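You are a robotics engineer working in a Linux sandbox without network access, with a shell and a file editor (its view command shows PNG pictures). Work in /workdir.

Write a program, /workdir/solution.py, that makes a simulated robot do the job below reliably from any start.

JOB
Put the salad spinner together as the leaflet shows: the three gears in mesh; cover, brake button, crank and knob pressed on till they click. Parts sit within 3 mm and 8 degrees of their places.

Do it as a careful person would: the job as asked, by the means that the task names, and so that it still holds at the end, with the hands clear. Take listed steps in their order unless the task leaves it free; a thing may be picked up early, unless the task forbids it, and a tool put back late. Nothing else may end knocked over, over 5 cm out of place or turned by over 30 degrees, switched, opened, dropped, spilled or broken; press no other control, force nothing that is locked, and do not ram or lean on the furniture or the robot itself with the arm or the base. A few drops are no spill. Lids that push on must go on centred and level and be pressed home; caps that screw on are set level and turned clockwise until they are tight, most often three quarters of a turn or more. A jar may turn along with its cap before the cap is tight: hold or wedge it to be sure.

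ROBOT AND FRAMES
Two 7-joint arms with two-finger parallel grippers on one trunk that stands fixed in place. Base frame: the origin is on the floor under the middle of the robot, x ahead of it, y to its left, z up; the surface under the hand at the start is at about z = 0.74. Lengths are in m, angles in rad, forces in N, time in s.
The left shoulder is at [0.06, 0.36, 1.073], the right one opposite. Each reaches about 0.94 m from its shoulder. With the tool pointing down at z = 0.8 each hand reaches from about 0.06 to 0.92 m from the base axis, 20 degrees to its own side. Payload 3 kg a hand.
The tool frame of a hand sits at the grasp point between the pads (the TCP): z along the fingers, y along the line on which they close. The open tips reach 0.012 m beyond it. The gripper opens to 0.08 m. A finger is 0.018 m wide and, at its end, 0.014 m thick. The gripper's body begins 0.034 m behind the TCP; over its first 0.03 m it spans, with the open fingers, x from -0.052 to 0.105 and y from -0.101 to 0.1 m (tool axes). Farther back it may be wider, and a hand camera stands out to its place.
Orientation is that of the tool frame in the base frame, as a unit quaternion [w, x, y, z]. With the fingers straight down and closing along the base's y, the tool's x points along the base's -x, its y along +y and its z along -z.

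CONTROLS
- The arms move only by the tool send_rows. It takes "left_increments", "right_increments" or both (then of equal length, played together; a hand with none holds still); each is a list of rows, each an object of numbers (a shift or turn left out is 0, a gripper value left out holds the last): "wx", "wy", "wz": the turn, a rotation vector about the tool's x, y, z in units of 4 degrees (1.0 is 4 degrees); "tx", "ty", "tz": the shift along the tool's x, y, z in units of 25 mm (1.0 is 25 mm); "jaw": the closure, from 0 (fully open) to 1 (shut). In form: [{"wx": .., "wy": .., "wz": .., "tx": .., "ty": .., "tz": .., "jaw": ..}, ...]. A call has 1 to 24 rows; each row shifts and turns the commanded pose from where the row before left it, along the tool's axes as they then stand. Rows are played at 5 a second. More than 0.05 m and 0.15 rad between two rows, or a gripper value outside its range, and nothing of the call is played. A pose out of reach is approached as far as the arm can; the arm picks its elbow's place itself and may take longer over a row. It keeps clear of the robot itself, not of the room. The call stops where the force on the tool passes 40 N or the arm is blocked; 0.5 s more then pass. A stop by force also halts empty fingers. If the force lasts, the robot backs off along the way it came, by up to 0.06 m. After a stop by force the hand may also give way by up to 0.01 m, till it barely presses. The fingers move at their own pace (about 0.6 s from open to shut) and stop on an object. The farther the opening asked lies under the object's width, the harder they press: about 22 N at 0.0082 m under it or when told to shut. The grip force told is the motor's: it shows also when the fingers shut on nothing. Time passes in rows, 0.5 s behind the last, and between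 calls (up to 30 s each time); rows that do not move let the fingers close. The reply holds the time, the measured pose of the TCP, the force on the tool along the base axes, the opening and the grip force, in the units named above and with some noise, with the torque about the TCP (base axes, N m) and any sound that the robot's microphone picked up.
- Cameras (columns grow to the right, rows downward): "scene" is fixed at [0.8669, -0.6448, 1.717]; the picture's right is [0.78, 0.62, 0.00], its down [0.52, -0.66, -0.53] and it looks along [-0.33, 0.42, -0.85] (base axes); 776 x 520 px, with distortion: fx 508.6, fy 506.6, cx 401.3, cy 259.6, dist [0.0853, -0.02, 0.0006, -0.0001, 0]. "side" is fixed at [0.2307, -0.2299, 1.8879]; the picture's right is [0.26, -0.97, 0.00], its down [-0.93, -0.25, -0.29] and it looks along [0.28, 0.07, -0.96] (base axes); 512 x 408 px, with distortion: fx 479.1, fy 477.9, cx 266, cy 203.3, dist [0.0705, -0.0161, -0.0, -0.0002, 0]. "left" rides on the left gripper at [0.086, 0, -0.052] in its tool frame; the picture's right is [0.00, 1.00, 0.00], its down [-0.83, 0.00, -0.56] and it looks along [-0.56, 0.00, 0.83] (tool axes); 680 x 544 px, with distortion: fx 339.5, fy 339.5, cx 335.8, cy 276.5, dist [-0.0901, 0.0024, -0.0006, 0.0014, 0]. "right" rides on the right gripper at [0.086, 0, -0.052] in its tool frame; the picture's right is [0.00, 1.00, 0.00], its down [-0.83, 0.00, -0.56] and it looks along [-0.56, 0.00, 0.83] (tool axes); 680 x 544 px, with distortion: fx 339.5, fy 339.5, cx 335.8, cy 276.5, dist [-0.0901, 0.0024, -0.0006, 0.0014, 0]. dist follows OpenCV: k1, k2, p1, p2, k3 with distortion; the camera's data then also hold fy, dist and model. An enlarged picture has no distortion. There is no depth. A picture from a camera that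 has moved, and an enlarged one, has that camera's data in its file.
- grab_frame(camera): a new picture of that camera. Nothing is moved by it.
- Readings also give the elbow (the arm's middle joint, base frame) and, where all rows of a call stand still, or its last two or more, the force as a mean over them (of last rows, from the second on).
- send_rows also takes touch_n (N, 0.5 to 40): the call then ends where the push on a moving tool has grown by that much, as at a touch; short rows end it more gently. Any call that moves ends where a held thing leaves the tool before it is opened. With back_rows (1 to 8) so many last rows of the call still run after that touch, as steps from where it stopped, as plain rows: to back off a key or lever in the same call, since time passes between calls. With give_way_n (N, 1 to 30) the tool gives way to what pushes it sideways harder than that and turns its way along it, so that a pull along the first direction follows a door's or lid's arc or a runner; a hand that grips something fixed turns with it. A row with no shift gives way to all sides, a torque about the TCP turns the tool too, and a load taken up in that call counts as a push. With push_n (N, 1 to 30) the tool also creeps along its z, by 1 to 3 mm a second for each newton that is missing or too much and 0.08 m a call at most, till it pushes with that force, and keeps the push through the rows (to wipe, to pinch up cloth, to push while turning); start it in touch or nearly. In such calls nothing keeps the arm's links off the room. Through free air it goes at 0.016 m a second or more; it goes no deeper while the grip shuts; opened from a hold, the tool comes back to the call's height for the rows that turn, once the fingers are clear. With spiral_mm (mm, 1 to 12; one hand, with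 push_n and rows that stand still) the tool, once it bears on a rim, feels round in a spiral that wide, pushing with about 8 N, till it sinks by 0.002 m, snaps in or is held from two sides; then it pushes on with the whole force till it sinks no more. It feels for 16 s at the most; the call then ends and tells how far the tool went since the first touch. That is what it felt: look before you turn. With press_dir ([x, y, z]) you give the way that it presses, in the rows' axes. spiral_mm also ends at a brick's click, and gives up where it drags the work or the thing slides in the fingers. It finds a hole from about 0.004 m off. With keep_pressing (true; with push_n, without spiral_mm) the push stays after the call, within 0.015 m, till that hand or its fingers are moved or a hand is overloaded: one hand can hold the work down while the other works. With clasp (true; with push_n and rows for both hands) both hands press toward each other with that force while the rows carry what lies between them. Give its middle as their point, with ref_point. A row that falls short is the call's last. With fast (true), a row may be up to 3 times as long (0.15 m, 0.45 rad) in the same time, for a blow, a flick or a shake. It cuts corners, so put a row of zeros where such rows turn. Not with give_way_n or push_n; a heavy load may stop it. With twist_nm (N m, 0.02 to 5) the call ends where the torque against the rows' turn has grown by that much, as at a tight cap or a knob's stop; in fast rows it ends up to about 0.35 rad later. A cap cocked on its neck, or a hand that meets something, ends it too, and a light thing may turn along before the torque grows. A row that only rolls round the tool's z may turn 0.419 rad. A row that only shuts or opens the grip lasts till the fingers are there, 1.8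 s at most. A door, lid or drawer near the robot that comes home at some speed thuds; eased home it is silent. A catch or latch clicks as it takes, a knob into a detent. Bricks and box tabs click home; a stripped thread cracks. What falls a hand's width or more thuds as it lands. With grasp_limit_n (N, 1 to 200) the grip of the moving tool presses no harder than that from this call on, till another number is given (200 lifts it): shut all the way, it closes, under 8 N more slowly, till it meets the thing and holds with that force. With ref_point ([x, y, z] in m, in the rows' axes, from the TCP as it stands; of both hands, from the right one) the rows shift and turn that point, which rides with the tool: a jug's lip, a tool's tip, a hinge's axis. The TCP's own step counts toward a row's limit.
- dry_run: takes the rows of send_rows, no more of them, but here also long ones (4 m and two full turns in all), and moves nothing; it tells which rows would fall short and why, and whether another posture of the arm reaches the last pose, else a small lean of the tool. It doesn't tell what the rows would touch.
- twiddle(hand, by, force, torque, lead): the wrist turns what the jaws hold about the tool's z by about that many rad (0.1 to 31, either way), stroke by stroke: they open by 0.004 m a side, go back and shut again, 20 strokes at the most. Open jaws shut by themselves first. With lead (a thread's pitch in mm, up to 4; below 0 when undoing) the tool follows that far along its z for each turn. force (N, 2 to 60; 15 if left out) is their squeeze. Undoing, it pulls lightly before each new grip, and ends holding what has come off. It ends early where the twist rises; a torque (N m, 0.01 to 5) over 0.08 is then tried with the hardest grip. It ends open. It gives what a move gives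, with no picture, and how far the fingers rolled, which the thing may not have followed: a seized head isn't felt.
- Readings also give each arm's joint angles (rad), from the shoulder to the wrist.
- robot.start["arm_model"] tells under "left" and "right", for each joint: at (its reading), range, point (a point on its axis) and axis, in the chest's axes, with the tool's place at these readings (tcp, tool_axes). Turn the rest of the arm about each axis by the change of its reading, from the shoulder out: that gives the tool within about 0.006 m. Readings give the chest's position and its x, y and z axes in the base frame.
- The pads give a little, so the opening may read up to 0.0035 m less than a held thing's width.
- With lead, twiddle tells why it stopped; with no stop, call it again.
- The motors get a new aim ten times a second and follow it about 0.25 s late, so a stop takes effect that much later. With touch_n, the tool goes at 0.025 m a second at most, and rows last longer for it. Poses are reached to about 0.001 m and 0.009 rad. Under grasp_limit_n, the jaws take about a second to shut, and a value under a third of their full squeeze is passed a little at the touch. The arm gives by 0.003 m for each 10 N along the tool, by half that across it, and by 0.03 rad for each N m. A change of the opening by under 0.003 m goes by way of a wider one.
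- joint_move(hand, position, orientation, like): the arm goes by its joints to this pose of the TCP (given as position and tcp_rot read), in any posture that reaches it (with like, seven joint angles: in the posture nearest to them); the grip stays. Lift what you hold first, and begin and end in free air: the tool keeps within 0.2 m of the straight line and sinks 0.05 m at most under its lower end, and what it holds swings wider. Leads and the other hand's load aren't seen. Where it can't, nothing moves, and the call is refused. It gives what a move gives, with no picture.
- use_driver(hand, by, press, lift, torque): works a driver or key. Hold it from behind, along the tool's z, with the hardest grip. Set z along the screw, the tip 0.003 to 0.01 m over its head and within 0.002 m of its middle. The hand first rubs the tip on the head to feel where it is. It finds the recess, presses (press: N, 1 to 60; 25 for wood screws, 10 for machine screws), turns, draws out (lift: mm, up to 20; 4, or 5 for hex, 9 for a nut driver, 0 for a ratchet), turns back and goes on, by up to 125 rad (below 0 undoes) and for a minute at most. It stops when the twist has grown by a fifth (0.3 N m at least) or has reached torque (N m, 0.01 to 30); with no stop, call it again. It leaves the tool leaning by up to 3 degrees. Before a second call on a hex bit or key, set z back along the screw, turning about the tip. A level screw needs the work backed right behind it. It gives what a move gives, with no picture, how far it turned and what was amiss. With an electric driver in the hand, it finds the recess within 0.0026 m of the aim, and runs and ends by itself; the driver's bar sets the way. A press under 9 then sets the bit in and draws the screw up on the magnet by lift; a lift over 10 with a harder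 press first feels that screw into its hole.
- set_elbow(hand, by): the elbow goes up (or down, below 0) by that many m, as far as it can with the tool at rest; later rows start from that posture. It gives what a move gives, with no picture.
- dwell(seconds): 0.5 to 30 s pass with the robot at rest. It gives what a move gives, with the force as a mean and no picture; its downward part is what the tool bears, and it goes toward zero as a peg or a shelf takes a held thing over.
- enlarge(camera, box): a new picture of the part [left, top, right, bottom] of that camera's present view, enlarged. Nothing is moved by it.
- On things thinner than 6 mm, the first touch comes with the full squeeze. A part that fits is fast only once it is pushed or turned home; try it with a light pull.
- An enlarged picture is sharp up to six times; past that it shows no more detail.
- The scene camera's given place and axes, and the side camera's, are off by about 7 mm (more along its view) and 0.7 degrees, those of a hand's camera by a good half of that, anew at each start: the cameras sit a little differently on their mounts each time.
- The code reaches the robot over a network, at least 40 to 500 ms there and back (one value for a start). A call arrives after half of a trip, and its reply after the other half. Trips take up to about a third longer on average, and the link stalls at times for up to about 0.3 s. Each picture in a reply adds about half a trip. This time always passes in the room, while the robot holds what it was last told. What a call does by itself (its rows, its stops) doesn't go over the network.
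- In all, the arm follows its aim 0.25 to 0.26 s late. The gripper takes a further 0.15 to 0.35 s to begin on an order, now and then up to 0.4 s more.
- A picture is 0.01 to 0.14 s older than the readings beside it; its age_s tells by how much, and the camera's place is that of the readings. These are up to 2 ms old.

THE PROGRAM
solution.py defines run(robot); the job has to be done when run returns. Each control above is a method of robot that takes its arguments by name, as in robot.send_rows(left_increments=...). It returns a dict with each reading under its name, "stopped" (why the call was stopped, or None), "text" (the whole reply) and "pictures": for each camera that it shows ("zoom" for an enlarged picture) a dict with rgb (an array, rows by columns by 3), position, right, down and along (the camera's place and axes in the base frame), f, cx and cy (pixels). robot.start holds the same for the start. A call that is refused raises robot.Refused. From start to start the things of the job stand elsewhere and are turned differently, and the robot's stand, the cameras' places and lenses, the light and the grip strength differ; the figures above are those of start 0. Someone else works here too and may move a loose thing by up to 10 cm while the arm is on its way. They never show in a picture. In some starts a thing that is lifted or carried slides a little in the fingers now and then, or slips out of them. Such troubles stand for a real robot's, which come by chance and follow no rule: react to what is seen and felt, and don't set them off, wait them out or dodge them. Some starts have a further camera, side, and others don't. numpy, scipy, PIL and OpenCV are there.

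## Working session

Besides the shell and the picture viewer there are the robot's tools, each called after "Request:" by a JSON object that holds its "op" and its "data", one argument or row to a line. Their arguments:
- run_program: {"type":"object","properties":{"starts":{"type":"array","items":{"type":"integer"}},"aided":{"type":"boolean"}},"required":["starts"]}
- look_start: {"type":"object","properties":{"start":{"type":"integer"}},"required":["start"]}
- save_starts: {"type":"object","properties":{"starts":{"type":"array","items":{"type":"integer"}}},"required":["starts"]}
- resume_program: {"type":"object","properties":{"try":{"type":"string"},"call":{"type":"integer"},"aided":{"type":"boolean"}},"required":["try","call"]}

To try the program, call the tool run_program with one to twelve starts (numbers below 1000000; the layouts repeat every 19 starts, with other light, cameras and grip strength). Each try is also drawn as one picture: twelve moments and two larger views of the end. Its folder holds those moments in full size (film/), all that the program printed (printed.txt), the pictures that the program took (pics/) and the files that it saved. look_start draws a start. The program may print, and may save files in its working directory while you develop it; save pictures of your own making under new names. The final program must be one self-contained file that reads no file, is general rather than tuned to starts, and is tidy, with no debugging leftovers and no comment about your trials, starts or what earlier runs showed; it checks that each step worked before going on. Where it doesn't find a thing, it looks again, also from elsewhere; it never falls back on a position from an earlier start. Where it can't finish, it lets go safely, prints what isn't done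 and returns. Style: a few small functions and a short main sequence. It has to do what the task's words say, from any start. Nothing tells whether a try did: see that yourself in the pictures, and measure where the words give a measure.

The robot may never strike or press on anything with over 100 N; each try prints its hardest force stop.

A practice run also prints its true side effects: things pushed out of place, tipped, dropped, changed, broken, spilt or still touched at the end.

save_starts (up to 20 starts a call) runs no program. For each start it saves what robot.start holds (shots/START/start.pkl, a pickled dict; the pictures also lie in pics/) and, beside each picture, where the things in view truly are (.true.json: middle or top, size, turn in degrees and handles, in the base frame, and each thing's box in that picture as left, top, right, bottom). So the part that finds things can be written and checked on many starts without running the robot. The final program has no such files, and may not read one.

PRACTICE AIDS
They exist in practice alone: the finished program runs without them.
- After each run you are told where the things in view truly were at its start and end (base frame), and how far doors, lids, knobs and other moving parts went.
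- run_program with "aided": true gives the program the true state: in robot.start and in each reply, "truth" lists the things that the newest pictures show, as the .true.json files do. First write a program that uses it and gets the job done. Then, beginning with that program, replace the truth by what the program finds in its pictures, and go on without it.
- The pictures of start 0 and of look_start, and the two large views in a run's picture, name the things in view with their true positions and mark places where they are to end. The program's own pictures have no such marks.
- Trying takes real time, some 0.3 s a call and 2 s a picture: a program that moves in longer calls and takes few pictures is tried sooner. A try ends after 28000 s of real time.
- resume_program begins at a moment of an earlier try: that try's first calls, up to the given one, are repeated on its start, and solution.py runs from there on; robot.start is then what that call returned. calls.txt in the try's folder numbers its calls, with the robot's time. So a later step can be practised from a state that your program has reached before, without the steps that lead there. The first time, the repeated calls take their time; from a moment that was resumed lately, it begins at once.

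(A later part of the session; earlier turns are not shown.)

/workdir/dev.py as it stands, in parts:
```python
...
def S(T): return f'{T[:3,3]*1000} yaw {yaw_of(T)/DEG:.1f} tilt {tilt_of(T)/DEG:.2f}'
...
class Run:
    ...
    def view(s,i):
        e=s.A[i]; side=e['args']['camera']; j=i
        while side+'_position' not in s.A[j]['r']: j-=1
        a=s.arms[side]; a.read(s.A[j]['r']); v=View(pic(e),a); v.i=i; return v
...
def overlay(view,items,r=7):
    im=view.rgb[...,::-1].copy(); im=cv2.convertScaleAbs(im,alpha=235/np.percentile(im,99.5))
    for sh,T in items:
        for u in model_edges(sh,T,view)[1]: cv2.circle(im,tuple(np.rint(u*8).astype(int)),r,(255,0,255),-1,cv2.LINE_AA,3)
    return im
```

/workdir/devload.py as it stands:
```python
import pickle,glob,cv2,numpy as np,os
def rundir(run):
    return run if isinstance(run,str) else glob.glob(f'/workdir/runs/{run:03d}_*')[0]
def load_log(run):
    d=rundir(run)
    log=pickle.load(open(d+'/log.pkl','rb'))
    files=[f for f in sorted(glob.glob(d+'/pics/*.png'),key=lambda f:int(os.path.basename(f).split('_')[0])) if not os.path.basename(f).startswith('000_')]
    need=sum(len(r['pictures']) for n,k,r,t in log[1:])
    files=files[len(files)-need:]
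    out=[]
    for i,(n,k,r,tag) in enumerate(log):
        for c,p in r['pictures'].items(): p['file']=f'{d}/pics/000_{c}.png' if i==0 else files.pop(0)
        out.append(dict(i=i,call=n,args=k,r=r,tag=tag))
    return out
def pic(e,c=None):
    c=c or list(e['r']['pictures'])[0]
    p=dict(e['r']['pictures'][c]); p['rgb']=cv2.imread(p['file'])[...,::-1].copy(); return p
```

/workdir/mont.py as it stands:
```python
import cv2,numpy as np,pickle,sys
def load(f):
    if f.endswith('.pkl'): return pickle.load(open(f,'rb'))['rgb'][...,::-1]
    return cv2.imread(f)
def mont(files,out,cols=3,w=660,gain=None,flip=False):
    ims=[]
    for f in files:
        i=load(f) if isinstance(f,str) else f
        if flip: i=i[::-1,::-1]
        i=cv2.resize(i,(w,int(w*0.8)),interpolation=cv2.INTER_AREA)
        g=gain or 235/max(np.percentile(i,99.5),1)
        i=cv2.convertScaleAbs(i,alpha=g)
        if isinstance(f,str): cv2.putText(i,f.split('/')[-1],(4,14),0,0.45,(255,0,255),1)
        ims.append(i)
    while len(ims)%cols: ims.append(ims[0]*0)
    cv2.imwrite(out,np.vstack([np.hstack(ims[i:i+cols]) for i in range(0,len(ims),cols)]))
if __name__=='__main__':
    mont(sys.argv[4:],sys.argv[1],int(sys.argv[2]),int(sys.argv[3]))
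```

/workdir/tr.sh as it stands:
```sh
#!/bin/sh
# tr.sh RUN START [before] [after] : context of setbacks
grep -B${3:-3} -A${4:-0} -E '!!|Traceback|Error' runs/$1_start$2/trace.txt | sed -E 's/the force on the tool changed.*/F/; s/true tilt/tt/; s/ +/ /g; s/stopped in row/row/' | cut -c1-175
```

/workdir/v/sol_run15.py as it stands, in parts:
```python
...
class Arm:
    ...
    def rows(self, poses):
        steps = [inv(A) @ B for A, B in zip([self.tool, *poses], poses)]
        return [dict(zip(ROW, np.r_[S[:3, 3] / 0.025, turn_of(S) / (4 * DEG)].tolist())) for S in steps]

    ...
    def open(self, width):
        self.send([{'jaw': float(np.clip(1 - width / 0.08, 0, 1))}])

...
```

Request:
{"op": "run_program", "data": {
  "starts": [64,65,67,76,77,78,79,80,88,89,90,91],
  "aided": true
}}

```text
start 64: the program ran to its end; ended at 1176 s after 403 calls; force stops 0; side effects: none; picture: runs/017_start64/film.png
truly, at the start (base frame, m): spinner bowl middle [0.595, -0.037, 0.784], turned -84.0 degrees; spinner basket middle [0.622, 0.355, 0.786], turned 158.0 degrees; drive disc middle [0.638, 0.155, 0.775], turned -90.0 degrees; spinner lid middle [0.618, -0.243, 0.768], turned -90.0 degrees; small gear middle [0.398, 0.277, 0.744], turned -169.0 degrees; idler gear middle [0.413, 0.173, 0.745], turned 43.0 degrees; large gear middle [0.447, -0.052, 0.76], turned 23.0 degrees; gear cover middle [0.547, -0.516, 0.766], turned -177.0 degrees; brake button middle [0.395, -0.234, 0.751], turned 142.0 degrees; spinner crank middle [0.453, -0.356, 0.765], turned -60.0 degrees; spinner knob middle [0.594, -0.412, 0.766], turned -28.0 degrees; prep board middle [0.576, -0.321, 0.746], turned -90.0 degrees; prep board middle [0.588,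 0.245, 0.746], turned -90.0 degrees
truly, at the end (base frame, m): spinner bowl middle [0.595, -0.037, 0.784], turned -84.0 degrees; spinner basket middle [0.594, -0.037, 0.782], turned 152.0 degrees; drive disc middle [0.594, -0.037, 0.829], turned -143.0 degrees; spinner lid middle [0.595, -0.037, 0.838], turned -55.0 degrees; small gear middle [0.398, 0.277, 0.744], turned -169.0 degrees; idler gear middle [0.413, 0.173, 0.745], turned 43.0 degrees; large gear middle [0.447, -0.052, 0.76], turned 23.0 degrees; gear cover middle [0.547, -0.516, 0.766], turned -177.0 degrees; brake button middle [0.395, -0.234, 0.751], turned 142.0 degrees; spinner crank middle [0.453, -0.356, 0.765], turned -60.0 degrees; spinner knob middle [0.594, -0.412, 0.766], turned -28.0 degrees
disc: it slipped out of the fingers (forced)
lid: it slipped out of the fingers (forced)
lid: there is no way to take hold of it
Stopped because experiment over. Not fitted: small gear, idler gear, large gear, cover, brake button, crank, knob.

start 65: the program ran to its end; ended at 891 s after 387 calls; force stops 0; side effects: none; picture: runs/017_start65/film.png
truly, at the start (base frame, m): spinner bowl middle [0.68, -0.045, 0.784], turned -90.0 degrees; spinner basket middle [0.777, 0.325, 0.786], turned 88.0 degrees; drive disc middle [0.747, 0.14, 0.775], turned -170.0 degrees; spinner lid middle [0.726, -0.243, 0.768], turned -90.0 degrees; small gear middle [0.561, 0.265, 0.756], turned 70.0 degrees; idler gear middle [0.547, -0.098, 0.745], turned 97.0 degrees; large gear middle [0.568, 0.41, 0.769], turned 168.0 degrees; gear cover middle [0.812, -0.474, 0.768], turned 102.0 degrees; brake button middle [0.501, -0.271, 0.751], turned -88.0 degrees; spinner crank middle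 [0.54, -0.263, 0.753], turned -82.0 degrees; spinner knob middle [0.66, -0.395, 0.766], turned 127.0 degrees; prep board middle [0.684, 0.231, 0.746], turned -90.0 degrees; prep board middle [0.684, -0.321, 0.746], turned -90.0 degrees
truly, at the end (base frame, m): spinner bowl middle [0.682, -0.044, 0.784], turned -87.0 degrees; spinner basket middle [0.683, -0.044, 0.782], turned 92.0 degrees; drive disc middle [0.682, -0.043, 0.829], turned -147.0 degrees; spinner lid middle [0.682, -0.043, 0.838], turned -58.0 degrees; small gear middle [0.561, 0.265, 0.756], turned 70.0 degrees; idler gear middle [0.547, -0.098, 0.745], turned 97.0 degrees; large gear middle [0.568, 0.41, 0.769], turned 168.0 degrees; gear cover middle [0.812, -0.474, 0.768], turned 102.0 degrees; brake button middle [0.501, -0.271, 0.751], turned -88.0 degrees; spinner crank middle [0.54, -0.263, 0.753], turned -82.0 degrees; spinner knob middle [0.66, -0.395, 0.766], turned 127.0 degrees
disc: it slipped out of the fingers (forced)
lid: it slipped out of the fingers (forced)
Stopped because experiment over. Not fitted: small gear, idler gear, large gear, cover, brake button, crank, knob.

start 67: the program ran to its end; ended at 1386 s after 603 calls; force stops 0; side effects: none; picture: runs/017_start67/film.png
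truly, at the start (base frame, m): spinner bowl middle [0.641, 0.002, 0.784], turned -93.0 degrees; spinner basket middle [0.722, 0.464, 0.784], turned -90.0 degrees; drive disc middle [0.623, 0.189, 0.775], turned 88.0 degrees; spinner lid middle [0.679, -0.254, 0.768], turned -89.0 degrees; small gear middle [0.497, 0.123, 0.752], turned -70.0 degrees; idler gear middle [0.447, 0.242, 0.745], turned 144.0 degrees; large gear middle [0.478, 0.378, 0.766], turned -170.0 degrees; gear cover middle [0.678, -0.473, 0.766], turned -10.0 degrees; brake button middle [0.459, -0.046, 0.751], turned 92.0 degrees; spinner crank middle [0.514, -0.471, 0.753], turned 86.0 degrees; spinner knob middle [0.468, -0.37, 0.752], turned -89.0 degrees; prep board middle [0.634, 0.281, 0.746], turned -90.0 degrees; prep board middle [0.634, -0.271, 0.746], turned -90.0 degrees
truly, at the end (base frame, m): spinner bowl middle [0.642, 0.0, 0.784], turned -91.0 degrees; spinner basket middle [0.643, -0.001, 0.782], turned -101.0 degrees; drive disc middle [0.643, -0.001, 0.829], turned -158.0 degrees; spinner lid middle [0.642, -0.001, 0.838], turned -66.0 degrees; small gear middle [0.497, 0.123, 0.752], turned -70.0 degrees; idler gear middle [0.447, 0.242, 0.745], turned 144.0 degrees; large gear middle [0.478, 0.378, 0.766], turned -170.0 degrees; gear cover middle [0.678, -0.473, 0.766], turned -10.0 degrees; brake button middle [0.459, -0.046, 0.751], turned 92.0 degrees; spinner crank middle [0.514, -0.471, 0.753], turned 86.0 degrees; spinner knob middle [0.468, -0.37, 0.752], turned -89.0 degrees
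basket: it is no longer where it was seen
disc: it slipped out of the fingers (forced)
lid: it slipped out of the fingers (forced)
lid: there is no way to take hold of it
disc: it has been knocked off
lid: it slipped out of the fingers
disc: it would not go on
Stopped because experiment over. Not fitted: small gear, idler gear, large gear, cover, brake button, crank, knob.

start 76: the program ran to its end; ended at 875 s after 405 calls; force stops 0; side effects: none; picture: runs/017_start76/film.png
truly, at the start (base frame, m): spinner bowl middle [0.596, -0.099, 0.784], turned -89.0 degrees; spinner basket middle [0.656, 0.299, 0.786], turned -14.0 degrees; drive disc middle [0.667, 0.091, 0.775], turned -180.0 degrees; spinner lid middle [0.632, -0.306, 0.768], turned -176.0 degrees; small gear middle [0.417, 0.33, 0.744], turned -113.0 degrees; idler gear middle [0.452, 0.071, 0.754], turned -156.0 degrees; large gear middle [0.519, 0.118, 0.772], turned 176.0 degrees; gear cover middle [0.666, -0.553, 0.769], turned -113.0 degrees; brake button middle [0.542, -0.526, 0.763], turned 44.0 degrees; spinner crank middle [0.441, -0.102, 0.753], turned -63.0 degrees; spinner knob middle [0.557, -0.448, 0.766], turned 38.0 degrees; prep board middle [0.59, 0.179, 0.746], turned -91.0 degrees; prep board middle [0.587, -0.37, 0.746], turned -91.0 degrees; spinner leaflet middle [0.873, -0.022, 0.873], turned -93.0 degrees
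truly, at the end (base frame, m): spinner bowl middle [0.597, -0.099, 0.784], turned -89.0 degrees; spinner basket middle [0.596, -0.099, 0.782], turned 0.0 degrees; drive disc middle [0.597, -0.1, 0.829], turned -179.0 degrees; spinner lid middle [0.597, -0.1, 0.838], turned -90.0 degrees; small gear middle [0.417, 0.33, 0.744], turned -113.0 degrees; idler gear middle [0.452, 0.071, 0.754], turned -156.0 degrees; large gear middle [0.519, 0.118, 0.772], turned 176.0 degrees; gear cover middle [0.666, -0.553, 0.769], turned -113.0 degrees; brake button middle [0.542, -0.526, 0.763], turned 44.0 degrees; spinner crank middle [0.441, -0.102, 0.753], turned -63.0 degrees; spinner knob middle [0.557, -0.448, 0.766], turned 38.0 degrees
disc: it slipped out of the fingers (forced)
lid: it slipped out of the fingers (forced)
disc: it has been knocked off
Stopped because experiment over. Not fitted: small gear, idler gear, large gear, cover, brake button, crank, knob.

start 77: the program ran to its end; ended at 1136 s after 343 calls; force stops 0; side effects: none; picture: runs/017_start77/film.png
truly, at the start (base frame, m): spinner bowl middle [0.589, 0.005, 0.784], turned -90.0 degrees; spinner basket middle [0.641, 0.426, 0.786], turned 77.0 degrees; drive disc middle [0.634, 0.191, 0.775], turned -90.0 degrees; spinner lid middle [0.626, -0.193, 0.768], turned -90.0 degrees; small gear middle [0.427, 0.372, 0.744], turned -28.0 degrees; idler gear middle [0.453, 0.454, 0.752], turned 22.0 degrees; large gear middle [0.437, 0.075, 0.76], turned 38.0 degrees; gear cover middle [0.714, -0.405, 0.769], turned -55.0 degrees; brake button middle [0.458, -0.309, 0.763], turned -102.0 degrees; spinner crank middle [0.404, -0.112, 0.753], turned -74.0 degrees; spinner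 knob middle [0.411, -0.237, 0.752], turned -99.0 degrees; prep board middle [0.584, -0.271, 0.746], turned -90.0 degrees; prep board middle [0.584, 0.281, 0.746], turned -90.0 degrees; spinner leaflet middle [0.889, 0.026, 0.873], turned -75.0 degrees
truly, at the end (base frame, m): spinner bowl middle [0.589, 0.005, 0.784], turned -90.0 degrees; spinner basket middle [0.61, 0.243, 0.807], turned 66.0 degrees; drive disc middle [0.636, 0.188, 0.775], turned -89.0 degrees; spinner lid middle [0.626, -0.193, 0.768], turned -90.0 degrees; small gear middle [0.427, 0.372, 0.744], turned -28.0 degrees; idler gear middle [0.453, 0.454, 0.752], turned 22.0 degrees; large gear middle [0.437, 0.075, 0.76], turned 38.0 degrees; gear cover middle [0.714, -0.405, 0.769], turned -55.0 degrees; brake button middle [0.458, -0.309, 0.763], turned -102.0 degrees; spinner crank middle [0.404, -0.112, 0.753], turned -74.0 degrees; spinner knob middle [0.411, -0.237, 0.752], turned -99.0 degrees
basket: it slipped out of the fingers (forced)
basket: there is no way to take hold of it
Stopped because the basket is nowhere to be seen. Not fitted: basket, disc, lid, small gear, idler gear, large gear, cover, brake button, crank, knob.

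start 78: the program ran to its end; ended at 787 s after 389 calls; force stops 0; side effects: none; picture: runs/017_start78/film.png
truly, at the start (base frame, m): spinner bowl middle [0.486, -0.094, 0.784], turned -94.0 degrees; spinner basket middle [0.58, 0.351, 0.786], turned -46.0 degrees; drive disc middle [0.533, 0.132, 0.775], turned 28.0 degrees; spinner lid middle [0.526, -0.293, 0.768], turned -90.0 degrees; small gear middle [0.328, 0.104, 0.744], turned 49.0 degrees; idler gear middle [0.302, 0.26, 0.745], turned 75.0 degrees; large gear middle [0.388, 0.368, 0.767], turned 64.0 degrees; gear cover middle [0.631, -0.479, 0.768], turned 179.0 degrees; brake button middle [0.616, -0.172, 0.751], turned 111.0 degrees; spinner crank middle [0.295, -0.204, 0.753], turned -43.0 degrees; spinner knob middle [0.391, -0.313, 0.766], turned -125.0 degrees; prep board middle [0.48, 0.187, 0.746], turned -87.0 degrees; spinner leaflet middle [0.783, -0.134, 0.873], turned -78.0 degrees; prep board middle [0.484, -0.371, 0.746], turned -90.0 degrees
truly, at the end (base frame, m): spinner bowl middle [0.483, -0.097, 0.784], turned -92.0 degrees; spinner basket middle [0.483, -0.096, 0.782], turned -52.0 degrees; drive disc middle [0.484, -0.096, 0.829], turned 10.0 degrees; spinner lid middle [0.483, -0.097, 0.838], turned -82.0 degrees; small gear middle [0.328, 0.104, 0.744], turned 49.0 degrees; idler gear middle [0.302, 0.26, 0.745], turned 75.0 degrees; large gear middle [0.388, 0.368, 0.767], turned 64.0 degrees; gear cover middle [0.631, -0.479, 0.768], turned 179.0 degrees; brake button middle [0.616, -0.172, 0.751], turned 111.0 degrees; spinner crank middle [0.295, -0.204, 0.753], turned -43.0 degrees; spinner knob middle [0.391, -0.313, 0.766],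 turned -125.0 degrees
basket: it slipped out of the fingers (forced)
disc: it is no longer where it was seen
disc: it slipped out of the fingers (forced)
lid: it slipped out of the fingers (forced)
Stopped because experiment over. Not fitted: small gear, idler gear, large gear, cover, brake button, crank, knob.

start 79: the program ran to its end; ended at 564 s after 282 calls; force stops 0; side effects: none; picture: runs/017_start79/film.png
truly, at the start (base frame, m): spinner bowl middle [0.546, -0.044, 0.784], turned -89.0 degrees; spinner basket middle [0.584, 0.362, 0.786], turned -132.0 degrees; drive disc middle [0.584, 0.141, 0.775], turned -90.0 degrees; spinner lid middle [0.575, -0.237, 0.768], turned -90.0 degrees; small gear middle [0.412, 0.449, 0.744], turned -47.0 degrees; idler gear middle [0.385, 0.397, 0.745], turned 89.0 degrees; large gear middle [0.451, 0.133, 0.772], turned -144.0 degrees; gear cover middle [0.645, -0.428, 0.771], turned 104.0 degrees; brake button middle [0.696, -0.287, 0.751], turned -25.0 degrees; spinner crank middle [0.363, -0.033, 0.753], turned 19.0 degrees; spinner knob middle [0.518, -0.522, 0.754], turned -57.0 degrees; prep board middle [0.533, -0.316, 0.746], turned -90.0 degrees; prep board middle [0.534, 0.231, 0.746], turned -90.0 degrees; spinner leaflet middle [0.828, -0.062, 0.873], turned -89.0 degrees
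truly, at the end (base frame, m): spinner bowl middle [0.546, -0.044, 0.784], turned -89.0 degrees; spinner basket middle [0.546, -0.044, 0.782], turned -119.0 degrees; drive disc middle [0.546, -0.043, 0.829], turned -62.0 degrees; spinner lid middle [0.546, -0.043, 0.838], turned -61.0 degrees; small gear middle [0.412, 0.449, 0.744], turned -47.0 degrees; idler gear middle [0.385, 0.397, 0.745], turned 89.0 degrees; large gear middle [0.451, 0.133, 0.772], turned -144.0 degrees; gear cover middle [0.645, -0.428, 0.771], turned 104.0 degrees; brake button middle [0.696, -0.287, 0.751], turned -25.0 degrees; spinner crank middle [0.363, -0.033, 0.753], turned 19.0 degrees; spinner knob middle [0.518, -0.522, 0.754], turned -57.0 degrees
lid: it slipped out of the fingers (forced)
Stopped because experiment over. Not fitted: small gear, idler gear, large gear, cover, brake button, crank, knob.

start 80: the program ran to its end; ended at 598 s after 316 calls; force stops 1, the hardest at 40 N; side effects: none; picture: runs/017_start80/film.png
truly, at the start (base frame, m): spinner bowl middle [0.639, -0.095, 0.784], turned -90.0 degrees; spinner basket middle [0.694, 0.37, 0.783], turned -165.0 degrees; drive disc middle [0.684, 0.091, 0.775], turned -90.0 degrees; spinner lid middle [0.676, -0.293, 0.768], turned -90.0 degrees; small gear middle [0.45, 0.096, 0.744], turned 48.0 degrees; idler gear middle [0.475, 0.035, 0.745], turned -171.0 degrees; large gear middle [0.514, 0.386, 0.76], turned -34.0 degrees; gear cover middle [0.703, -0.576, 0.767], turned -115.0 degrees; brake button middle [0.486, -0.488, 0.751], turned 95.0 degrees; spinner crank middle [0.467, -0.243, 0.753], turned 8.0 degrees; spinner knob middle [0.557, -0.337, 0.766], turned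 55.0 degrees; prep board middle [0.634, 0.181, 0.746], turned -90.0 degrees; prep board middle [0.634, -0.371, 0.746], turned -90.0 degrees
truly, at the end (base frame, m): spinner bowl middle [0.639, -0.095, 0.784], turned -90.0 degrees; spinner basket middle [0.639, -0.096, 0.782], turned -168.0 degrees; drive disc middle [0.639, -0.095, 0.829], turned -55.0 degrees; spinner lid middle [0.639, -0.095, 0.838], turned -56.0 degrees; small gear middle [0.45, 0.096, 0.744], turned 48.0 degrees; idler gear middle [0.475, 0.035, 0.745], turned -171.0 degrees; large gear middle [0.514, 0.386, 0.76], turned -34.0 degrees; gear cover middle [0.702, -0.576, 0.767], turned -115.0 degrees; brake button middle [0.486, -0.488, 0.751], turned 95.0 degrees; spinner crank middle [0.467, -0.243, 0.753], turned 8.0 degrees; spinner knob middle [0.557, -0.337, 0.766], turned 55.0 degrees
basket: it slipped out of the fingers (forced)
lid: it slipped out of the fingers (forced)
lid: it is no longer where it was seen
Stopped because experiment over. Not fitted: small gear, idler gear, large gear, cover, brake button, crank, knob.

start 88: the program ran to its end; ended at 598 s after 265 calls; force stops 0; side effects: none; picture: runs/017_start88/film.png
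truly, at the start (base frame, m): spinner bowl middle [0.486, -0.033, 0.784], turned -85.0 degrees; spinner basket middle [0.422, 0.482, 0.78], turned 31.0 degrees; drive disc middle [0.505, 0.249, 0.775], turned -104.0 degrees; spinner lid middle [0.521, -0.244, 0.768], turned -89.0 degrees; small gear middle [0.696, 0.267, 0.744], turned -86.0 degrees; idler gear middle [0.294, 0.182, 0.745], turned 51.0 degrees; large gear middle [0.334, -0.074, 0.76], turned 67.0 degrees; gear cover middle [0.558, -0.464, 0.771], turned -134.0 degrees; brake button middle [0.365, -0.306, 0.763], turned 36.0 degrees; spinner crank middle [0.302, -0.194, 0.753], turned -146.0 degrees; spinner knob middle [0.362, -0.476, 0.766], turned -90.0 degrees; prep board middle [0.48, -0.322, 0.746], turned -89.0 degrees; prep board middle [0.472, 0.263, 0.746], turned -92.0 degrees; spinner leaflet middle [0.763, -0.003, 0.873], turned -98.0 degrees
truly, at the end (base frame, m): spinner bowl middle [0.486, -0.032, 0.784], turned -84.0 degrees; spinner basket middle [0.487, -0.032, 0.782], turned 31.0 degrees; drive disc middle [0.487, -0.033, 0.829], turned -89.0 degrees; spinner lid middle [0.487, -0.033, 0.838], turned -87.0 degrees; small gear middle [0.696, 0.267, 0.744], turned -86.0 degrees; idler gear middle [0.294, 0.182, 0.745], turned 51.0 degrees; large gear middle [0.334, -0.074, 0.76], turned 67.0 degrees; gear cover middle [0.558, -0.464, 0.771], turned -134.0 degrees; brake button middle [0.365, -0.306, 0.763], turned 36.0 degrees; spinner crank middle [0.302, -0.194, 0.753], turned -146.0 degrees; spinner knob middle [0.362, -0.476, 0.766], turned -90.0 degrees
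lid: it slipped out of the fingers (forced)
Stopped because experiment over. Not fitted: small gear, idler gear, large gear, cover, brake button, crank, knob.

start 89: the program ran to its end; ended at 1178 s after 475 calls; force stops 0; side effects: none; picture: runs/017_start89/film.png
truly, at the start (base frame, m): spinner bowl middle [0.677, -0.005, 0.784], turned -96.0 degrees; spinner basket middle [0.824, 0.376, 0.786], turned -11.0 degrees; drive disc middle [0.654, 0.2, 0.775], turned -178.0 degrees; spinner lid middle [0.719, -0.235, 0.768], turned 103.0 degrees; small gear middle [0.501, 0.328, 0.744], turned 156.0 degrees; idler gear middle [0.691, 0.441, 0.757], turned -71.0 degrees; large gear middle [0.572, 0.428, 0.772], turned 123.0 degrees; gear cover middle [0.583, -0.5, 0.766], turned -43.0 degrees; brake button middle [0.529, 0.11, 0.751], turned 70.0 degrees; spinner crank middle [0.502, 0.053, 0.753], turned 77.0 degrees; spinner knob middle [0.802, -0.378, 0.766], turned -17.0 degrees; prep board middle [0.674, -0.287, 0.746], turned -91.0 degrees; prep board middle [0.7, 0.277, 0.746], turned -88.0 degrees; spinner leaflet middle [0.988, -0.05, 0.873], turned -80.0 degrees
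truly, at the end (base frame, m): spinner bowl middle [0.676, -0.008, 0.784], turned -98.0 degrees; spinner basket middle [0.676, -0.008, 0.782], turned -6.0 degrees; drive disc middle [0.676, -0.009, 0.829], turned -122.0 degrees; spinner lid middle [0.676, -0.008, 0.838], turned -119.0 degrees; small gear middle [0.501, 0.328, 0.744], turned 156.0 degrees; idler gear middle [0.691, 0.441, 0.757], turned -71.0 degrees; large gear middle [0.572, 0.428, 0.772], turned 123.0 degrees; gear cover middle [0.583, -0.5, 0.766], turned -43.0 degrees; brake button middle [0.529, 0.11, 0.751], turned 70.0 degrees; spinner crank middle [0.502, 0.053, 0.753], turned 77.0 degrees; spinner knob middle [0.802, -0.378, 0.766], turned -17.0 degrees
disc: it slipped out of the fingers (forced)
lid: it slipped out of the fingers (forced)
disc: it has been knocked off
lid: there is no way to take hold of it
Stopped because experiment over. Not fitted: small gear, idler gear, large gear, cover, brake button, crank, knob.

start 90: the program ran to its end; ended at 771 s after 371 calls; force stops 0; side effects: none; picture: runs/017_start90/film.png
truly, at the start (base frame, m): spinner bowl middle [0.526, -0.143, 0.784], turned -89.0 degrees; spinner basket middle [0.618, 0.289, 0.786], turned 177.0 degrees; drive disc middle [0.584, 0.041, 0.775], turned -90.0 degrees; spinner lid middle [0.531, -0.344, 0.768], turned -172.0 degrees; small gear middle [0.348, -0.002, 0.744], turned 171.0 degrees; idler gear middle [0.408, -0.015, 0.757], turned -50.0 degrees; large gear middle [0.364, 0.174, 0.76], turned -89.0 degrees; gear cover middle [0.686, -0.516, 0.768], turned -18.0 degrees; brake button middle [0.676, -0.175, 0.751], turned 156.0 degrees; spinner crank middle [0.376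, -0.322, 0.759], turned 172.0 degrees; spinner knob middle [0.386, -0.564, 0.754], turned -108.0 degrees; prep board middle [0.534, -0.421, 0.746], turned -90.0 degrees; spinner leaflet middle [0.814, -0.065, 0.873], turned -94.0 degrees; prep board middle [0.534, 0.131, 0.746], turned -90.0 degrees
truly, at the end (base frame, m): spinner bowl middle [0.526, -0.143, 0.784], turned -89.0 degrees; spinner basket middle [0.526, -0.143, 0.782], turned 157.0 degrees; drive disc middle [0.527, -0.143, 0.829], turned -26.0 degrees; spinner lid middle [0.527, -0.143, 0.838], turned -119.0 degrees; small gear middle [0.348, -0.002, 0.744], turned 171.0 degrees; idler gear middle [0.388, -0.014, 0.745], turned -31.0 degrees; large gear middle [0.364, 0.174, 0.76], turned -89.0 degrees; gear cover middle [0.686, -0.516, 0.768], turned -18.0 degrees; brake button middle [0.676, -0.175, 0.751], turned 156.0 degrees; spinner crank middle [0.376, -0.322, 0.759], turned 172.0 degrees; spinner knob middle [0.386, -0.564, 0.754], turned -108.0 degrees; prep board middle [0.534, -0.421, 0.746], turned -90.0 degrees
basket: it slipped out of the fingers (forced)
disc: it slipped out of the fingers (forced)
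lid: it slipped out of the fingers (forced)
Stopped because experiment over. Not fitted: small gear, idler gear, large gear, cover, brake button, crank, knob.

start 91: the program ran to its end; ended at 696 s after 355 calls; force stops 0; side effects: none; picture: runs/017_start91/film.png
truly, at the start (base frame, m): spinner bowl middle [0.583, -0.148, 0.784], turned -87.0 degrees; spinner basket middle [0.655, 0.275, 0.786], turned 17.0 degrees; drive disc middle [0.634, 0.041, 0.775], turned -90.0 degrees; spinner lid middle [0.626, -0.343, 0.768], turned -90.0 degrees; small gear middle [0.404, 0.136, 0.744], turned 74.0 degrees; idler gear middle [0.48, 0.242, 0.757], turned 51.0 degrees; large gear middle [0.41, -0.135, 0.76], turned -97.0 degrees; gear cover middle [0.496, -0.621, 0.767], turned -94.0 degrees; brake button middle [0.427, -0.457, 0.751], turned -31.0 degrees; spinner crank middle [0.441, -0.295, 0.761], turned -172.0 degrees; spinner knob middle [0.511, -0.474, 0.766], turned 12.0 degrees; prep board middle [0.584, 0.131, 0.746], turned -90.0 degrees; prep board middle [0.584, -0.421, 0.746], turned -90.0 degrees; spinner leaflet middle [0.879, -0.198, 0.873], turned -83.0 degrees
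truly, at the end (base frame, m): spinner bowl middle [0.583, -0.147, 0.784], turned -87.0 degrees; spinner basket middle [0.582, -0.147, 0.782], turned 30.0 degrees; drive disc middle [0.582, -0.147, 0.829], turned -34.0 degrees; spinner lid middle [0.583, -0.147, 0.838], turned -123.0 degrees; small gear middle [0.404, 0.136, 0.744], turned 74.0 degrees; idler gear middle [0.48, 0.242, 0.757], turned 51.0 degrees; large gear middle [0.41, -0.135, 0.76], turned -97.0 degrees; gear cover middle [0.496, -0.621, 0.767], turned -94.0 degrees; brake button middle [0.427, -0.457, 0.751], turned -31.0 degrees; spinner crank middle [0.441, -0.295, 0.761], turned -172.0 degrees; spinner knob middle [0.511, -0.474, 0.766], turned 12.0 degrees; prep board middle [0.584, -0.421, 0.746], turned -90.0 degrees
basket: it slipped out of the fingers (forced)
disc: it slipped out of the fingers (forced)
lid: it slipped out of the fingers (forced)
Stopped because experiment over. Not fitted: small gear, idler gear, large gear, cover, brake button, crank, knob.
```

```bash
cd /workdir; F='s/the force on the tool changed.*/F/; s/true tilt/tt/; s/ +/ /g; s/stopped in row/row/'; grep "===== basket" -A45 runs/017_start77/trace.txt | sed -E "$F" | grep -v dry | cut -c1-165; echo; ./tr.sh 017 80 6 3 | cut -c1-165 | tail -32
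```

```text
 239 #115 ===== basket
 239 #116 choose left 369 tool tilt 0 lean 0 head -45 -> [589.1 4.7 748.7] yaw -0.7 tilt 0.0 head -61 turn 0 [ 0. 0. 57.5] 0s
 247 #119 fit basket 1 moved [ 0.1 -0. -0. ] yaw 0.5 tilt 0.1 q 0.54 | err [ 0.4 -0.3 -0.4] tt 0 yaw 77
 258 #127 picked basket opening 21.0 off [-0.4 0. -0.1]
 258 #127 FORCED SLIP insert basket u 0.65
 263 #129 at [617.3 237.2 879.2] bowl [589.1 4.7 784.5]
 268 #132 !! transfer basket it slipped out of the fingers (forced)
 276 #139 fit bowl 2 moved [-0.3 -0.1 -0.5] yaw 0.0 tilt 0.1 q 0.51 | err [-0.2 -0.3 0.1] tt 0 yaw -90
 302 #153 survey done
 316 #160 search basket l [590.2 -66.1 792.1] yaw 35.8 tilt 124.9 q 0.12 22s | err [ -19.2 -281.3 -34.2] tt 27 yaw 66
 347 #166 search basket l [712.7 365.8 769.1] yaw 58.2 tilt 105.4 q 0.25 22s | err [ 70. 123. -46.9] tt 27 yaw 66
 380 #173 search basket r [ 425.4 -216.9 810.2] yaw 8.4 tilt 120.0 q 0.09 23s | err [-213.9 -457.5 -13.8] tt 27 yaw 66
 418 #180 search basket l [199.2 -31. 817.6] yaw -3.2 tilt 117.2 q 0.26 23s | err [-380.6 -274.1 -4.9] tt 27 yaw 66
 472 #195 survey done
 487 #202 search basket l [605.7 -79.8 774. ] yaw 10.4 tilt 127.6 q 0.33 28s | err [ -4.1 -295.9 -53.7] tt 27 yaw 66
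 533 #210 search basket l [610.2 299.8 825.8] yaw 13.0 tilt 120.2 q 0.15 30s | err [ 0.6 27.5 1.8] tt 27 yaw 66
 572 #216 search basket l [274.9 174.5 798. ] yaw 1.3 tilt 94.4 q 0.10 27s | err [-368.9 -67.6 -11.6] tt 27 yaw 66
 608 #222 search basket l [ 219.7 -196.5 824. ] yaw 2.7 tilt 74.6 q 0.28 27s | err [-423. -439.3 26. ] tt 27 yaw 66
 653 #235 search basket r [ 154.9 -439.3 852.1] yaw 11.6 tilt 102.4 q 0.08 27s | err [-422.1 -679.3 37.9] tt 27 yaw 66
 688 #237 !! transfer basket there is no way to take hold of it
 701 #243 fit bowl 2 moved [0.1 0. 0.2] yaw -0.7 tilt 0.1 q 0.51 | err [-0.1 -0.3 0.3] tt 0 yaw -90
 717 #250 search basket r [601.5 -93.6 815.6] yaw 48.5 tilt 106.7 q 0.14 28s | err [ -12.5 -304.4 -1.1] tt 27 yaw 66
 773 #264 survey done
 788 #271 search basket l [587. 12.1 768.8] yaw 13.8 tilt 167.3 q 0.10 25s | err [ -17.5 -236. -71.2] tt 27 yaw 66
 820 #277 search basket l [626.1 447.2 785.8] yaw 15.2 tilt 96.5 q 0.23 26s | err [ 16. 170.5 -25. ] tt 27 yaw 66
 853 #283 search basket l [554.2 224.7 759.9] yaw -1.0 tilt 62.3 q 0.15 26s | err [-26.1 -14.3 -31.3] tt 27 yaw 66
 887 #289 search basket l [278.9 314.8 812.7] yaw 43.6 tilt 90.1 q 0.27 25s | err [-360.5 88.7 5.6] tt 27 yaw 66
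 936 #302 survey done
 952 #309 search basket l [578.1 -68.1 791.4] yaw 25.0 tilt 124.7 q 0.15 26s | err [ -31.5 -283.3 -35. ] tt 27 yaw 66
 985 #315 search basket l [595.8 291.8 824.5] yaw 46.9 tilt 119.6 q 0.16 27s | err [-6.3 20.4 0.8] tt 27 yaw 66
 1021 #321 search basket l [270.6 222.6 904.4] yaw 10.6 tilt 93.5 q 0.18 27s | err [-373.2 -19.7 95.4] tt 27 yaw 66
 1056 #327 search basket l [ 194.8 -232.3 741. ] yaw 37.8 tilt 74.7 q 0.26 25s | err [-447.9 -475.1 -57. ] tt 27 yaw 66
 1106 #341 search basket r [ 118.2 -526.5 861.5] yaw 0.1 tilt 50.8 q 0.12 24s | err [-494.1 -743.3 76. ] tt 27 yaw 66
 1106 #341 !! find basket the basket is nowhere to be seen
 1136 #343 VERDICT bas 240.2/27 dis 99.4/0 lid 213.0/0 sma 599.9/0 idl 690.5/39 lar 367.9/0 cov 204.3/9 bra 239.2/0 cra 177.2/0 kno 107.2/90 sounds ['', '']
 1136 #343 END real 1992

 230 #114 ===== basket
 237 #116 choose left 348 tool tilt 10 lean 0 head -61 -> [639.6 -95.7 748.4] yaw 30.1 tilt 0.0 head -71 turn 30 [ 0. 0. 57.5] 0s
 244 #121 fit basket 1 moved [0.2 0.4 0.5] yaw -0.2 tilt 9.9 q 0.58 | err [0.7 0.7 0.3] tt 10 yaw -165
 255 #129 picked basket opening 21.2 off [-0.3 -0. -0.2]
 255 #129 FORCED SLIP insert basket u 0.92
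 261 #131 at [642.4 -54.5 910. ] bowl [639.5 -95.5 784.3]
 266 #134 !! transfer basket it slipped out of the fingers (forced)
 280 #141 fit bowl 2 moved [-0.2 0.5 -0. ] yaw 0.1 tilt 0.2 q 0.37 | err [ 0.4 -0.1 0.3] tt 0 yaw -90
 311 #156 survey done
 322 #162 search basket r [639.5 -95.3 747.9] yaw 6.3 tilt 0.1 q 0.66 1s | err [ 0.4 -0.3 -0.2] tt 0 yaw -172
--
 399 #203 choose right 158 tool tilt 0 lean 0 head -10 -> [639.4 -95.7 821.2] yaw -53.6 tilt 0.0 head 26 turn 270 [ 0. 0. 22.5] 0s
 407 #207 fit lid 1 moved [ 0. -0.5 -0.4] yaw 0.1 tilt 0.1 q 0.66 | err [ 0.2 -1. -0.9] tt 0 yaw -90
 417 #215 picked lid opening 21.1 off [-0.5 -0. -0. ]
 417 #215 FORCED SLIP insert lid u 0.69
 420 #216 HEARD thud
 422 #217 at [ 664.2 -225.9 892.8] bowl [639.4 -95.1 784.3]
 426 #220 !! transfer lid it slipped out of the fingers (forced)
 434 #227 fit disc 2 moved [-0.1 -0.4 0.4] yaw 0.0 tilt 0.6 q 0.61 | err [ 0.4 0.2 -0.1] tt 0 yaw -55
 462 #241 survey done
 474 #247 search lid r [ 673.3 -264.1 752.2] yaw -83.0 tilt 0.3 q 0.65 2s | err [ 0.3 -0. -0.3] tt 0 yaw -83
 474 #248 choose right 84 tool tilt 0 lean 0 head 117 -> [639.4 -95.9 821.6] yaw -53.6 tilt 0.0 head 146 turn 270 [ 0. 0. 22.5] 0s
 484 #252 fit lid 1 moved [ 1.2 -1.7 -0.4] yaw 0.7 tilt 1.4 q 0.06 | err [-5.6 72.5 -0.7] tt 0 yaw -81
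 487 #253 !! transfer lid it is no longer where it was seen
 494 #260 fit disc 2 moved [ 0.3 0. -0.6] yaw -2.3 tilt 0.3 q 0.65 | err [ 0.5 0.1 -0.7] tt 0 yaw -55
 522 #274 survey done
 534 #280 search lid r [ 680.6 -338.9 751.9] yaw -81.3 tilt 0.1 q 0.67 2s | err [ 0.6 -0.8 -0.6] tt 0 yaw -81
```

View /workdir/runs/017_start77/film.png

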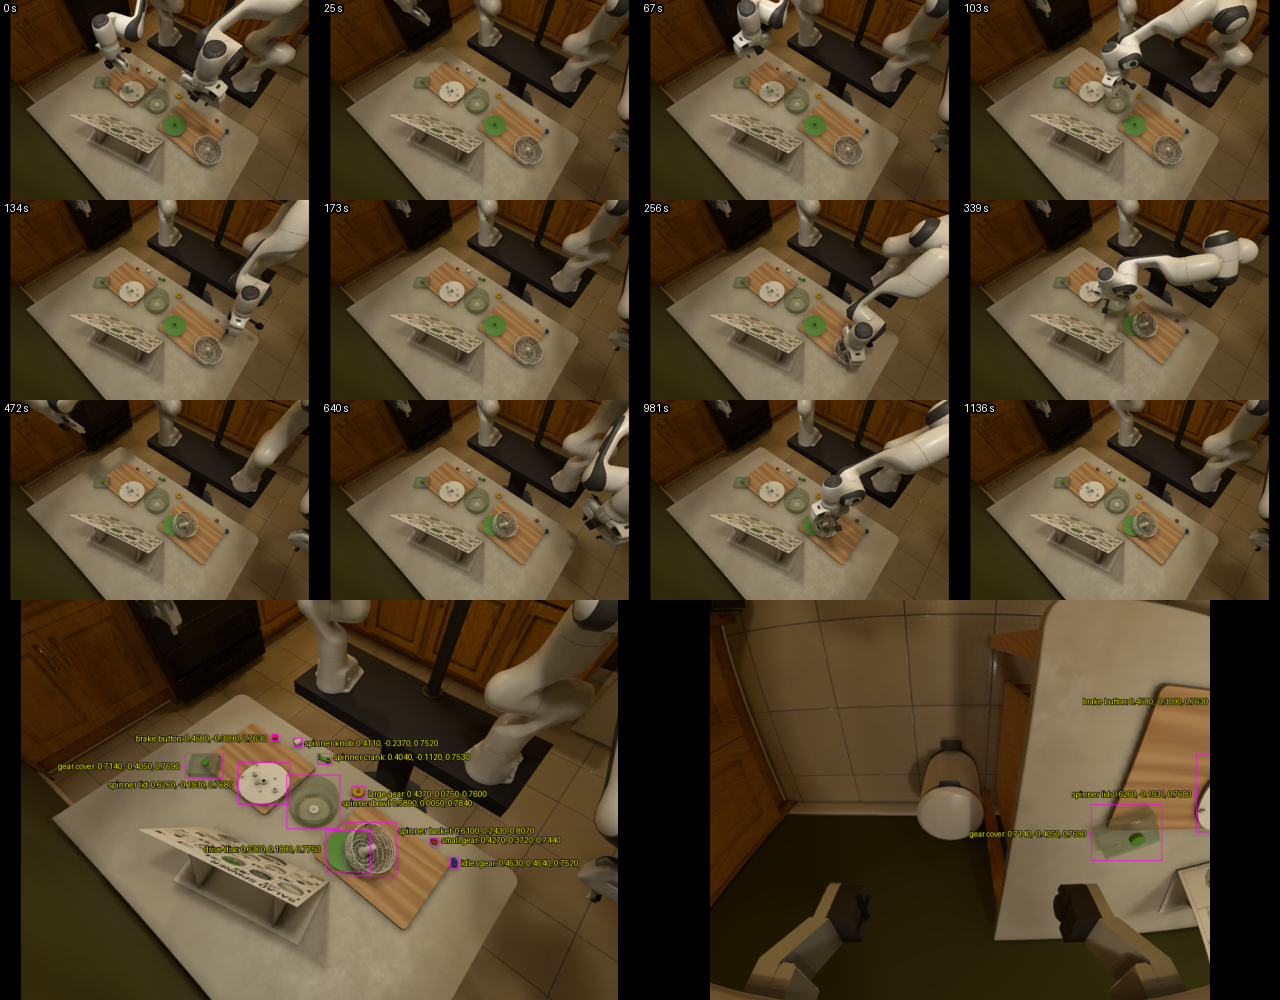

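```bash
cd /workdir; cat dev.py; grep -n "40 N\|passed\|force" runs/017_start80/trace.txt | grep -v "changed" | head -5 | cut -c1-200; grep -n "stopped in" runs/017_start80/trace.txt | cut -c1-190
```

```text
import sys,pickle,os,glob,time
for f in sorted(glob.glob('/workdir/src/[a-y]_*.py'),key=lambda f:'abdcgefhijklmnopqrstuvwxyz'.index(os.path.basename(f)[0])): exec(compile(open(f).read(),f,'exec'))
from devload import *
from mont import mont
np.set_printoptions(precision=2,suppress=True,linewidth=200)
NAMES={'lid':'spinner lid','disc':'drive disc','bowl':'spinner bowl','basket':'spinner basket','small gear':'small gear','idler gear':'idler gear','large gear':'large gear','cover':'gear cover','button':'brake button','knob':'spinner knob','crank':'spinner crank','leaflet':'spinner leaflet'}
def S(T): return f'{T[:3,3]*1000} yaw {yaw_of(T)/DEG:.1f} tilt {tilt_of(T)/DEG:.2f}'
class FakeRobot:
    def __init__(s,start): s.start=start
class Run:
    def __init__(s,d):
        s.dir=d; s.A=load_log(d); st=dict(s.A[0]['r']); st['pictures']={c:pic(s.A[0],c) for c in ('left','right')}
        s.arms={k:Arm(FakeRobot(st),k) for k in ('left','right')}
        s.truth={}
        for k,a in s.arms.items():
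            vs=s.views('survey',k); a.grey=table_chroma(vs[0]) if vs else np.float32([.11,-.25])
        for e in s.A:
            for t in e['r'].get('truth',[]): s.truth.setdefault(t['name'],t)
    def view(s,i):
        e=s.A[i]; side=e['args']['camera']; j=i
        while side+'_position' not in s.A[j]['r']: j-=1
        a=s.arms[side]; a.read(s.A[j]['r']); v=View(pic(e),a); v.i=i; return v
    def views(s,tag,side=None): return [s.view(e['i']) for e in s.A if e['tag']==tag and e['call']=='enlarge' and side in(None,e['args']['camera'])]
    def pose(s,n):
        t=s.truth[NAMES[n]]; T=pose((*t['centre'][:2],t['foot_top_z'][0]),(0,0,t['yaw']*DEG))
        return T@pose((-.017,0,0)) if n=='crank' else T
def runs(n): return sorted(glob.glob(f'/workdir/runs/{n:03d}_*'))
def overlay(view,items,r=7):
    im=view.rgb[...,::-1].copy(); im=cv2.convertScaleAbs(im,alpha=235/np.percentile(im,99.5))
    for sh,T in items:
        for u in model_edges(sh,T,view)[1]: cv2.circle(im,tuple(np.rint(u*8).astype(int)),r,(255,0,255),-1,cv2.LINE_AA,3)
    return im
25:  266 #134  !! transfer basket it slipped out of the fingers (forced)
36:  359 #181     push touch off [ 0.2 -0.   5.9] F [-0.9, 0.5, -0.8] open 0.0121 stopped in row 11 (left hand): the force on the to
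42:  379 #191     push touch off [ 0.2 -0.3  1. ] F [0.5, 0.6, -0.5] open 0.0121 stopped in row 16 (left hand): the force on the to
54:  426 #220  !! transfer lid it slipped out of the fingers (forced)
70:  576 #303     push touch off [0.4 0.  1.4] F [0.0, 0.1, -1.5] open 0.021 stopped in row 6 (right hand): the force on the to
36:  359 #181     push touch off [ 0.2 -0.   5.9] F [-0.9, 0.5, -0.8] open 0.0121 stopped in row 11 (left hand): the force on the to
42:  379 #191     push touch off [ 0.2 -0.3  1. ] F [0.5, 0.6, -0.5] open 0.0121 stopped in row 16 (left hand): the force on the to
70:  576 #303     push touch off [0.4 0.  1.4] F [0.0, 0.1, -1.5] open 0.021 stopped in row 6 (right hand): the force on the to
73:  579 #305     stopped in let_go lid : stopped in row 1 (right hand): the force on the tool passed its limit at 40 N (the readings are from after the
```

```bash
cd /workdir; sed -n 62,80p runs/017_start80/trace.txt | cut -c1-260; cat > t37.py <<'EOF'
from dev import *
R=Run('runs/017_start80')
for e in R.A[302:309]:
    r=e['r']; print(e['i'],e['call'],{k:(v if not isinstance(v,list) or len(v)<4 else len(v)) for k,v in e['args'].items()},r.get('right_position'),r.get('right_wrist_force'),r.get('right_opening'))
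print(R.A[305]['r']['text'][:600])
EOF
python3 t37.py; cat > t38.py <<'EOF'
from dev import *
R=Run('runs/017_start77'); F=pickle.load(open(R.dir+'/fits.pkl','rb'))
ims=[]
for kind,name,T,vs,r,k,P in F:
    if kind=='search' and name=='basket' and np.linalg.norm(T[:2]-(.61,.243))<.12:
        print([v[0] for v in vs],T*1000,S(r[0]),r[1])
        for c,side,m in vs:
            R.arms[side].mount=m; v=R.view(c); ims.append(cv2.resize(overlay(v,[]),(520,416)))
cv2.imwrite('pics/x.png',np.vstack([np.hstack(ims[i:i+2]) for i in range(0,len(ims),2)]))
EOF
python3 t38.py
```

```text
  522 #274  survey done
  534 #280  search lid r [ 680.6 -338.9  751.9] yaw -81.3 tilt 0.1 q 0.67 2s | err [ 0.6 -0.8 -0.6] true tilt 0 yaw -81
  534 #281  choose right 175 tool tilt 0 lean 0 head -1 -> [639.5 -95.9 821. ] yaw -55.9 tilt 0.0 head 24 turn 270 [ 0.   0.  22.5] 0s
  547 #286    fit lid 1 moved [-0.  -0.2 -0.1] yaw 0.0 tilt 0.1 q 0.65 | err [ 0.6 -1.1 -0.8] true tilt 0 yaw -81
  558 #294  picked lid opening 21.0 off [-0.4  0.  -0.4]
  561 #296    in hand moved [ 0.  -0.6  0.2] [-0.2  0.1 -0. ] q 0.62 | err [ 1.3 -1.  -1. ] true tilt 0 yaw -56
  568 #301    pre off [ 0.2  0.3 33.2] [0.4 0.2 0. ]
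  574 #302     push touch off [-0.4 -0.2  7. ] F [-0.1, 0.6, -0.3] open 0.021 
  576 #303     push touch off [0.4 0.  1.4] F [0.0, 0.1, -1.5] open 0.021 stopped in row 6 (right hand): the force on the to
  578 #304     push 3 off [0.3 0.2 0.5] F [-0.16, -0.05, 2.17] open 0.021 
  578 #304    press True
  579 #305     stopped in let_go lid : stopped in row 1 (right hand): the force on the tool passed its limit at 40 N (the readings are from after the
  588 #313    fit lid 2 moved [-0.3 -0.   0.8] yaw -0.2 tilt 0.1 q 0.58 | err [ 0.6 -0.7 -0.2] true tilt 0 yaw -56
  588 #313  in place lid True [0.  0.2 1.3] rel yaw -90.3
  598 #316  VERDICT bas 1.0/0 dis 1.1/0 lid 0.7/0 sma 287.8/0 idl 252.1/0 lar 550.2/0 cov 467.8/7 bra 463.9/0 cra 635.2/0 kno 120.1/0 sounds ['', 'thud']
  598 #316  END real 750
302 send_rows {'right_increments': 24, 'touch_n': 3} [0.6385, -0.0957, 0.8503] [-0.1, 0.6, -0.3] 0.021
303 send_rows {'right_increments': 8, 'touch_n': 3} [0.6393, -0.0955, 0.8447] [0.0, 0.1, -1.5] 0.021
304 send_rows {'right_increments': 8, 'push_n': 3, 'press_dir': [-0.0007018771714951632, -0.006284900142475105, 0.9999800034993876]} [0.6392, -0.0953, 0.8438] [0.2, -0.2, 2.6] 0.021
305 send_rows {'right_increments': [{'jaw': 0.6812499999999999}]} [0.6391, -0.0958, 0.8436] [0.1, -0.1, 0.9] 0.0318
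306 send_rows {'right_increments': 7} [0.6388, -0.0957, 0.8799] [-0.2, 0.9, 0.6] 0.0318
307 send_rows {'right_increments': [{'jaw': 0.0}]} [0.6395, -0.0952, 0.8794] [-0.3, 0.4, 0.1] 0.0799
308 dry_run {'right_increments': 6} None None None
clock: 578.7
left_position: [0.4985, 0.7194, 1.0518]
left_tcp_rot: [-0.001, -0.001, 1.0, 0.001]
left_wrist_force: [0.0, -0.1, 0.1]
left_mean force: [0.42, -0.26, -0.12]
left_ft_torque: [0.01, -0.05, 0.0]
left_opening: 0.08
left_finger_force: 0.0
left_joint angles: [-1.141, 0.084, 0.466, 2.026, -0.047, 1.042, -0.653]
left_elbow: [0.1333, 0.4347, 1.3831]
right_position: [0.6391, -0.0958, 0.8436]
right_tcp_rot: [-0.001, -0.21, 0.978, 0.001]
right_wrist_force: [0.1, -0.1, 0.9]
right_mean force: [-0.65, -0.51, 3.99]
right_ft_torque: [-0.01, -0.01, 0.0]
right_opening: 0.0318
right_finger_force: 0.6

[207, 210] [612.  250.  785.9] [610.21 299.77 825.8 ] yaw 13.0 tilt 120.15 0.14845473150153482
[280, 283] [614.  262.  785.9] [554.18 224.73 759.94] yaw -1.0 tilt 62.28 0.14672428647644908
[312, 315] [612.  250.  785.9] [595.76 291.83 824.51] yaw 46.9 tilt 119.56 0.16003097895927582
```

```bash
cd /workdir; cat > t39.py <<'EOF'
import pickle,glob,collections,numpy as np
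out=collections.defaultdict(list)
for f in sorted(glob.glob('runs/01[24567]_*/log.pkl')):
    L=pickle.load(open(f,'rb')); op={}
    for i,(n,k,r,st) in enumerate(L):
        if n=='send_rows':
            sd='left' if 'left_increments' in k else 'right'; rows=k[sd+'_increments']
            if st and st.startswith('let_go') and 'jaw' in rows[0]:
                ask=(1-rows[0]['jaw'])*80; got=r[sd+'_opening']*1000
                out[st].append((op[sd]*1000,ask,got,r['clock']-t,bool(r['stopped'])))
                if r['stopped'] or abs(got-ask)>1.5: print(f,i,st,'%.1f %.1f %.1f %.1fs'%out[st][-1][:4],(r['stopped'] or '')[:70])
        for sd in('left','right'):
            if sd+'_opening' in r: op[sd]=r[sd+'_opening']
        t=r.get('clock',0) or t if 't' in dir() else 0
for k,v in out.items(): print(k,len(v),np.round(np.median(v,0),1),np.round(np.percentile(np.array(v)[:,3],(5,95)),1))
EOF
python3 t39.py
```

```text
runs/017_start80/log.pkl 305 let_go lid 21.0 25.5 31.8 1.0s stopped in row 1 (right hand): the force on the tool passed its limit 
let_go basket 46 [21.1 25.6 25.6  1.3  0. ] [1.1 1.7]
let_go disc 55 [12.3 16.8 17.1  1.4  0. ] [1.2 1.7]
let_go lid 49 [21.4 25.9 25.8  1.3  0. ] [1.2 2. ]
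let_go small gear 24 [23.9 28.4 28.6  1.3  0. ] [1.2 1.6]
let_go idler gear 21 [28.5 33.  33.3  1.3  0. ] [1.1 1.6]
let_go large gear 22 [12.3 16.8 16.9  1.3  0. ] [1.1 1.8]
let_go cover 21 [24.9 29.4 29.7  1.5  0. ] [1.2 2.1]
let_go brake button 26 [20.7 25.2 25.2  1.4  0. ] [1.2 1.7]
let_go crank 22 [20.7 25.2 24.8  1.4  0. ] [1.2 1.8]
let_go knob 26 [23.2 27.7 27.4  1.3  0. ] [1.  1.7]
```

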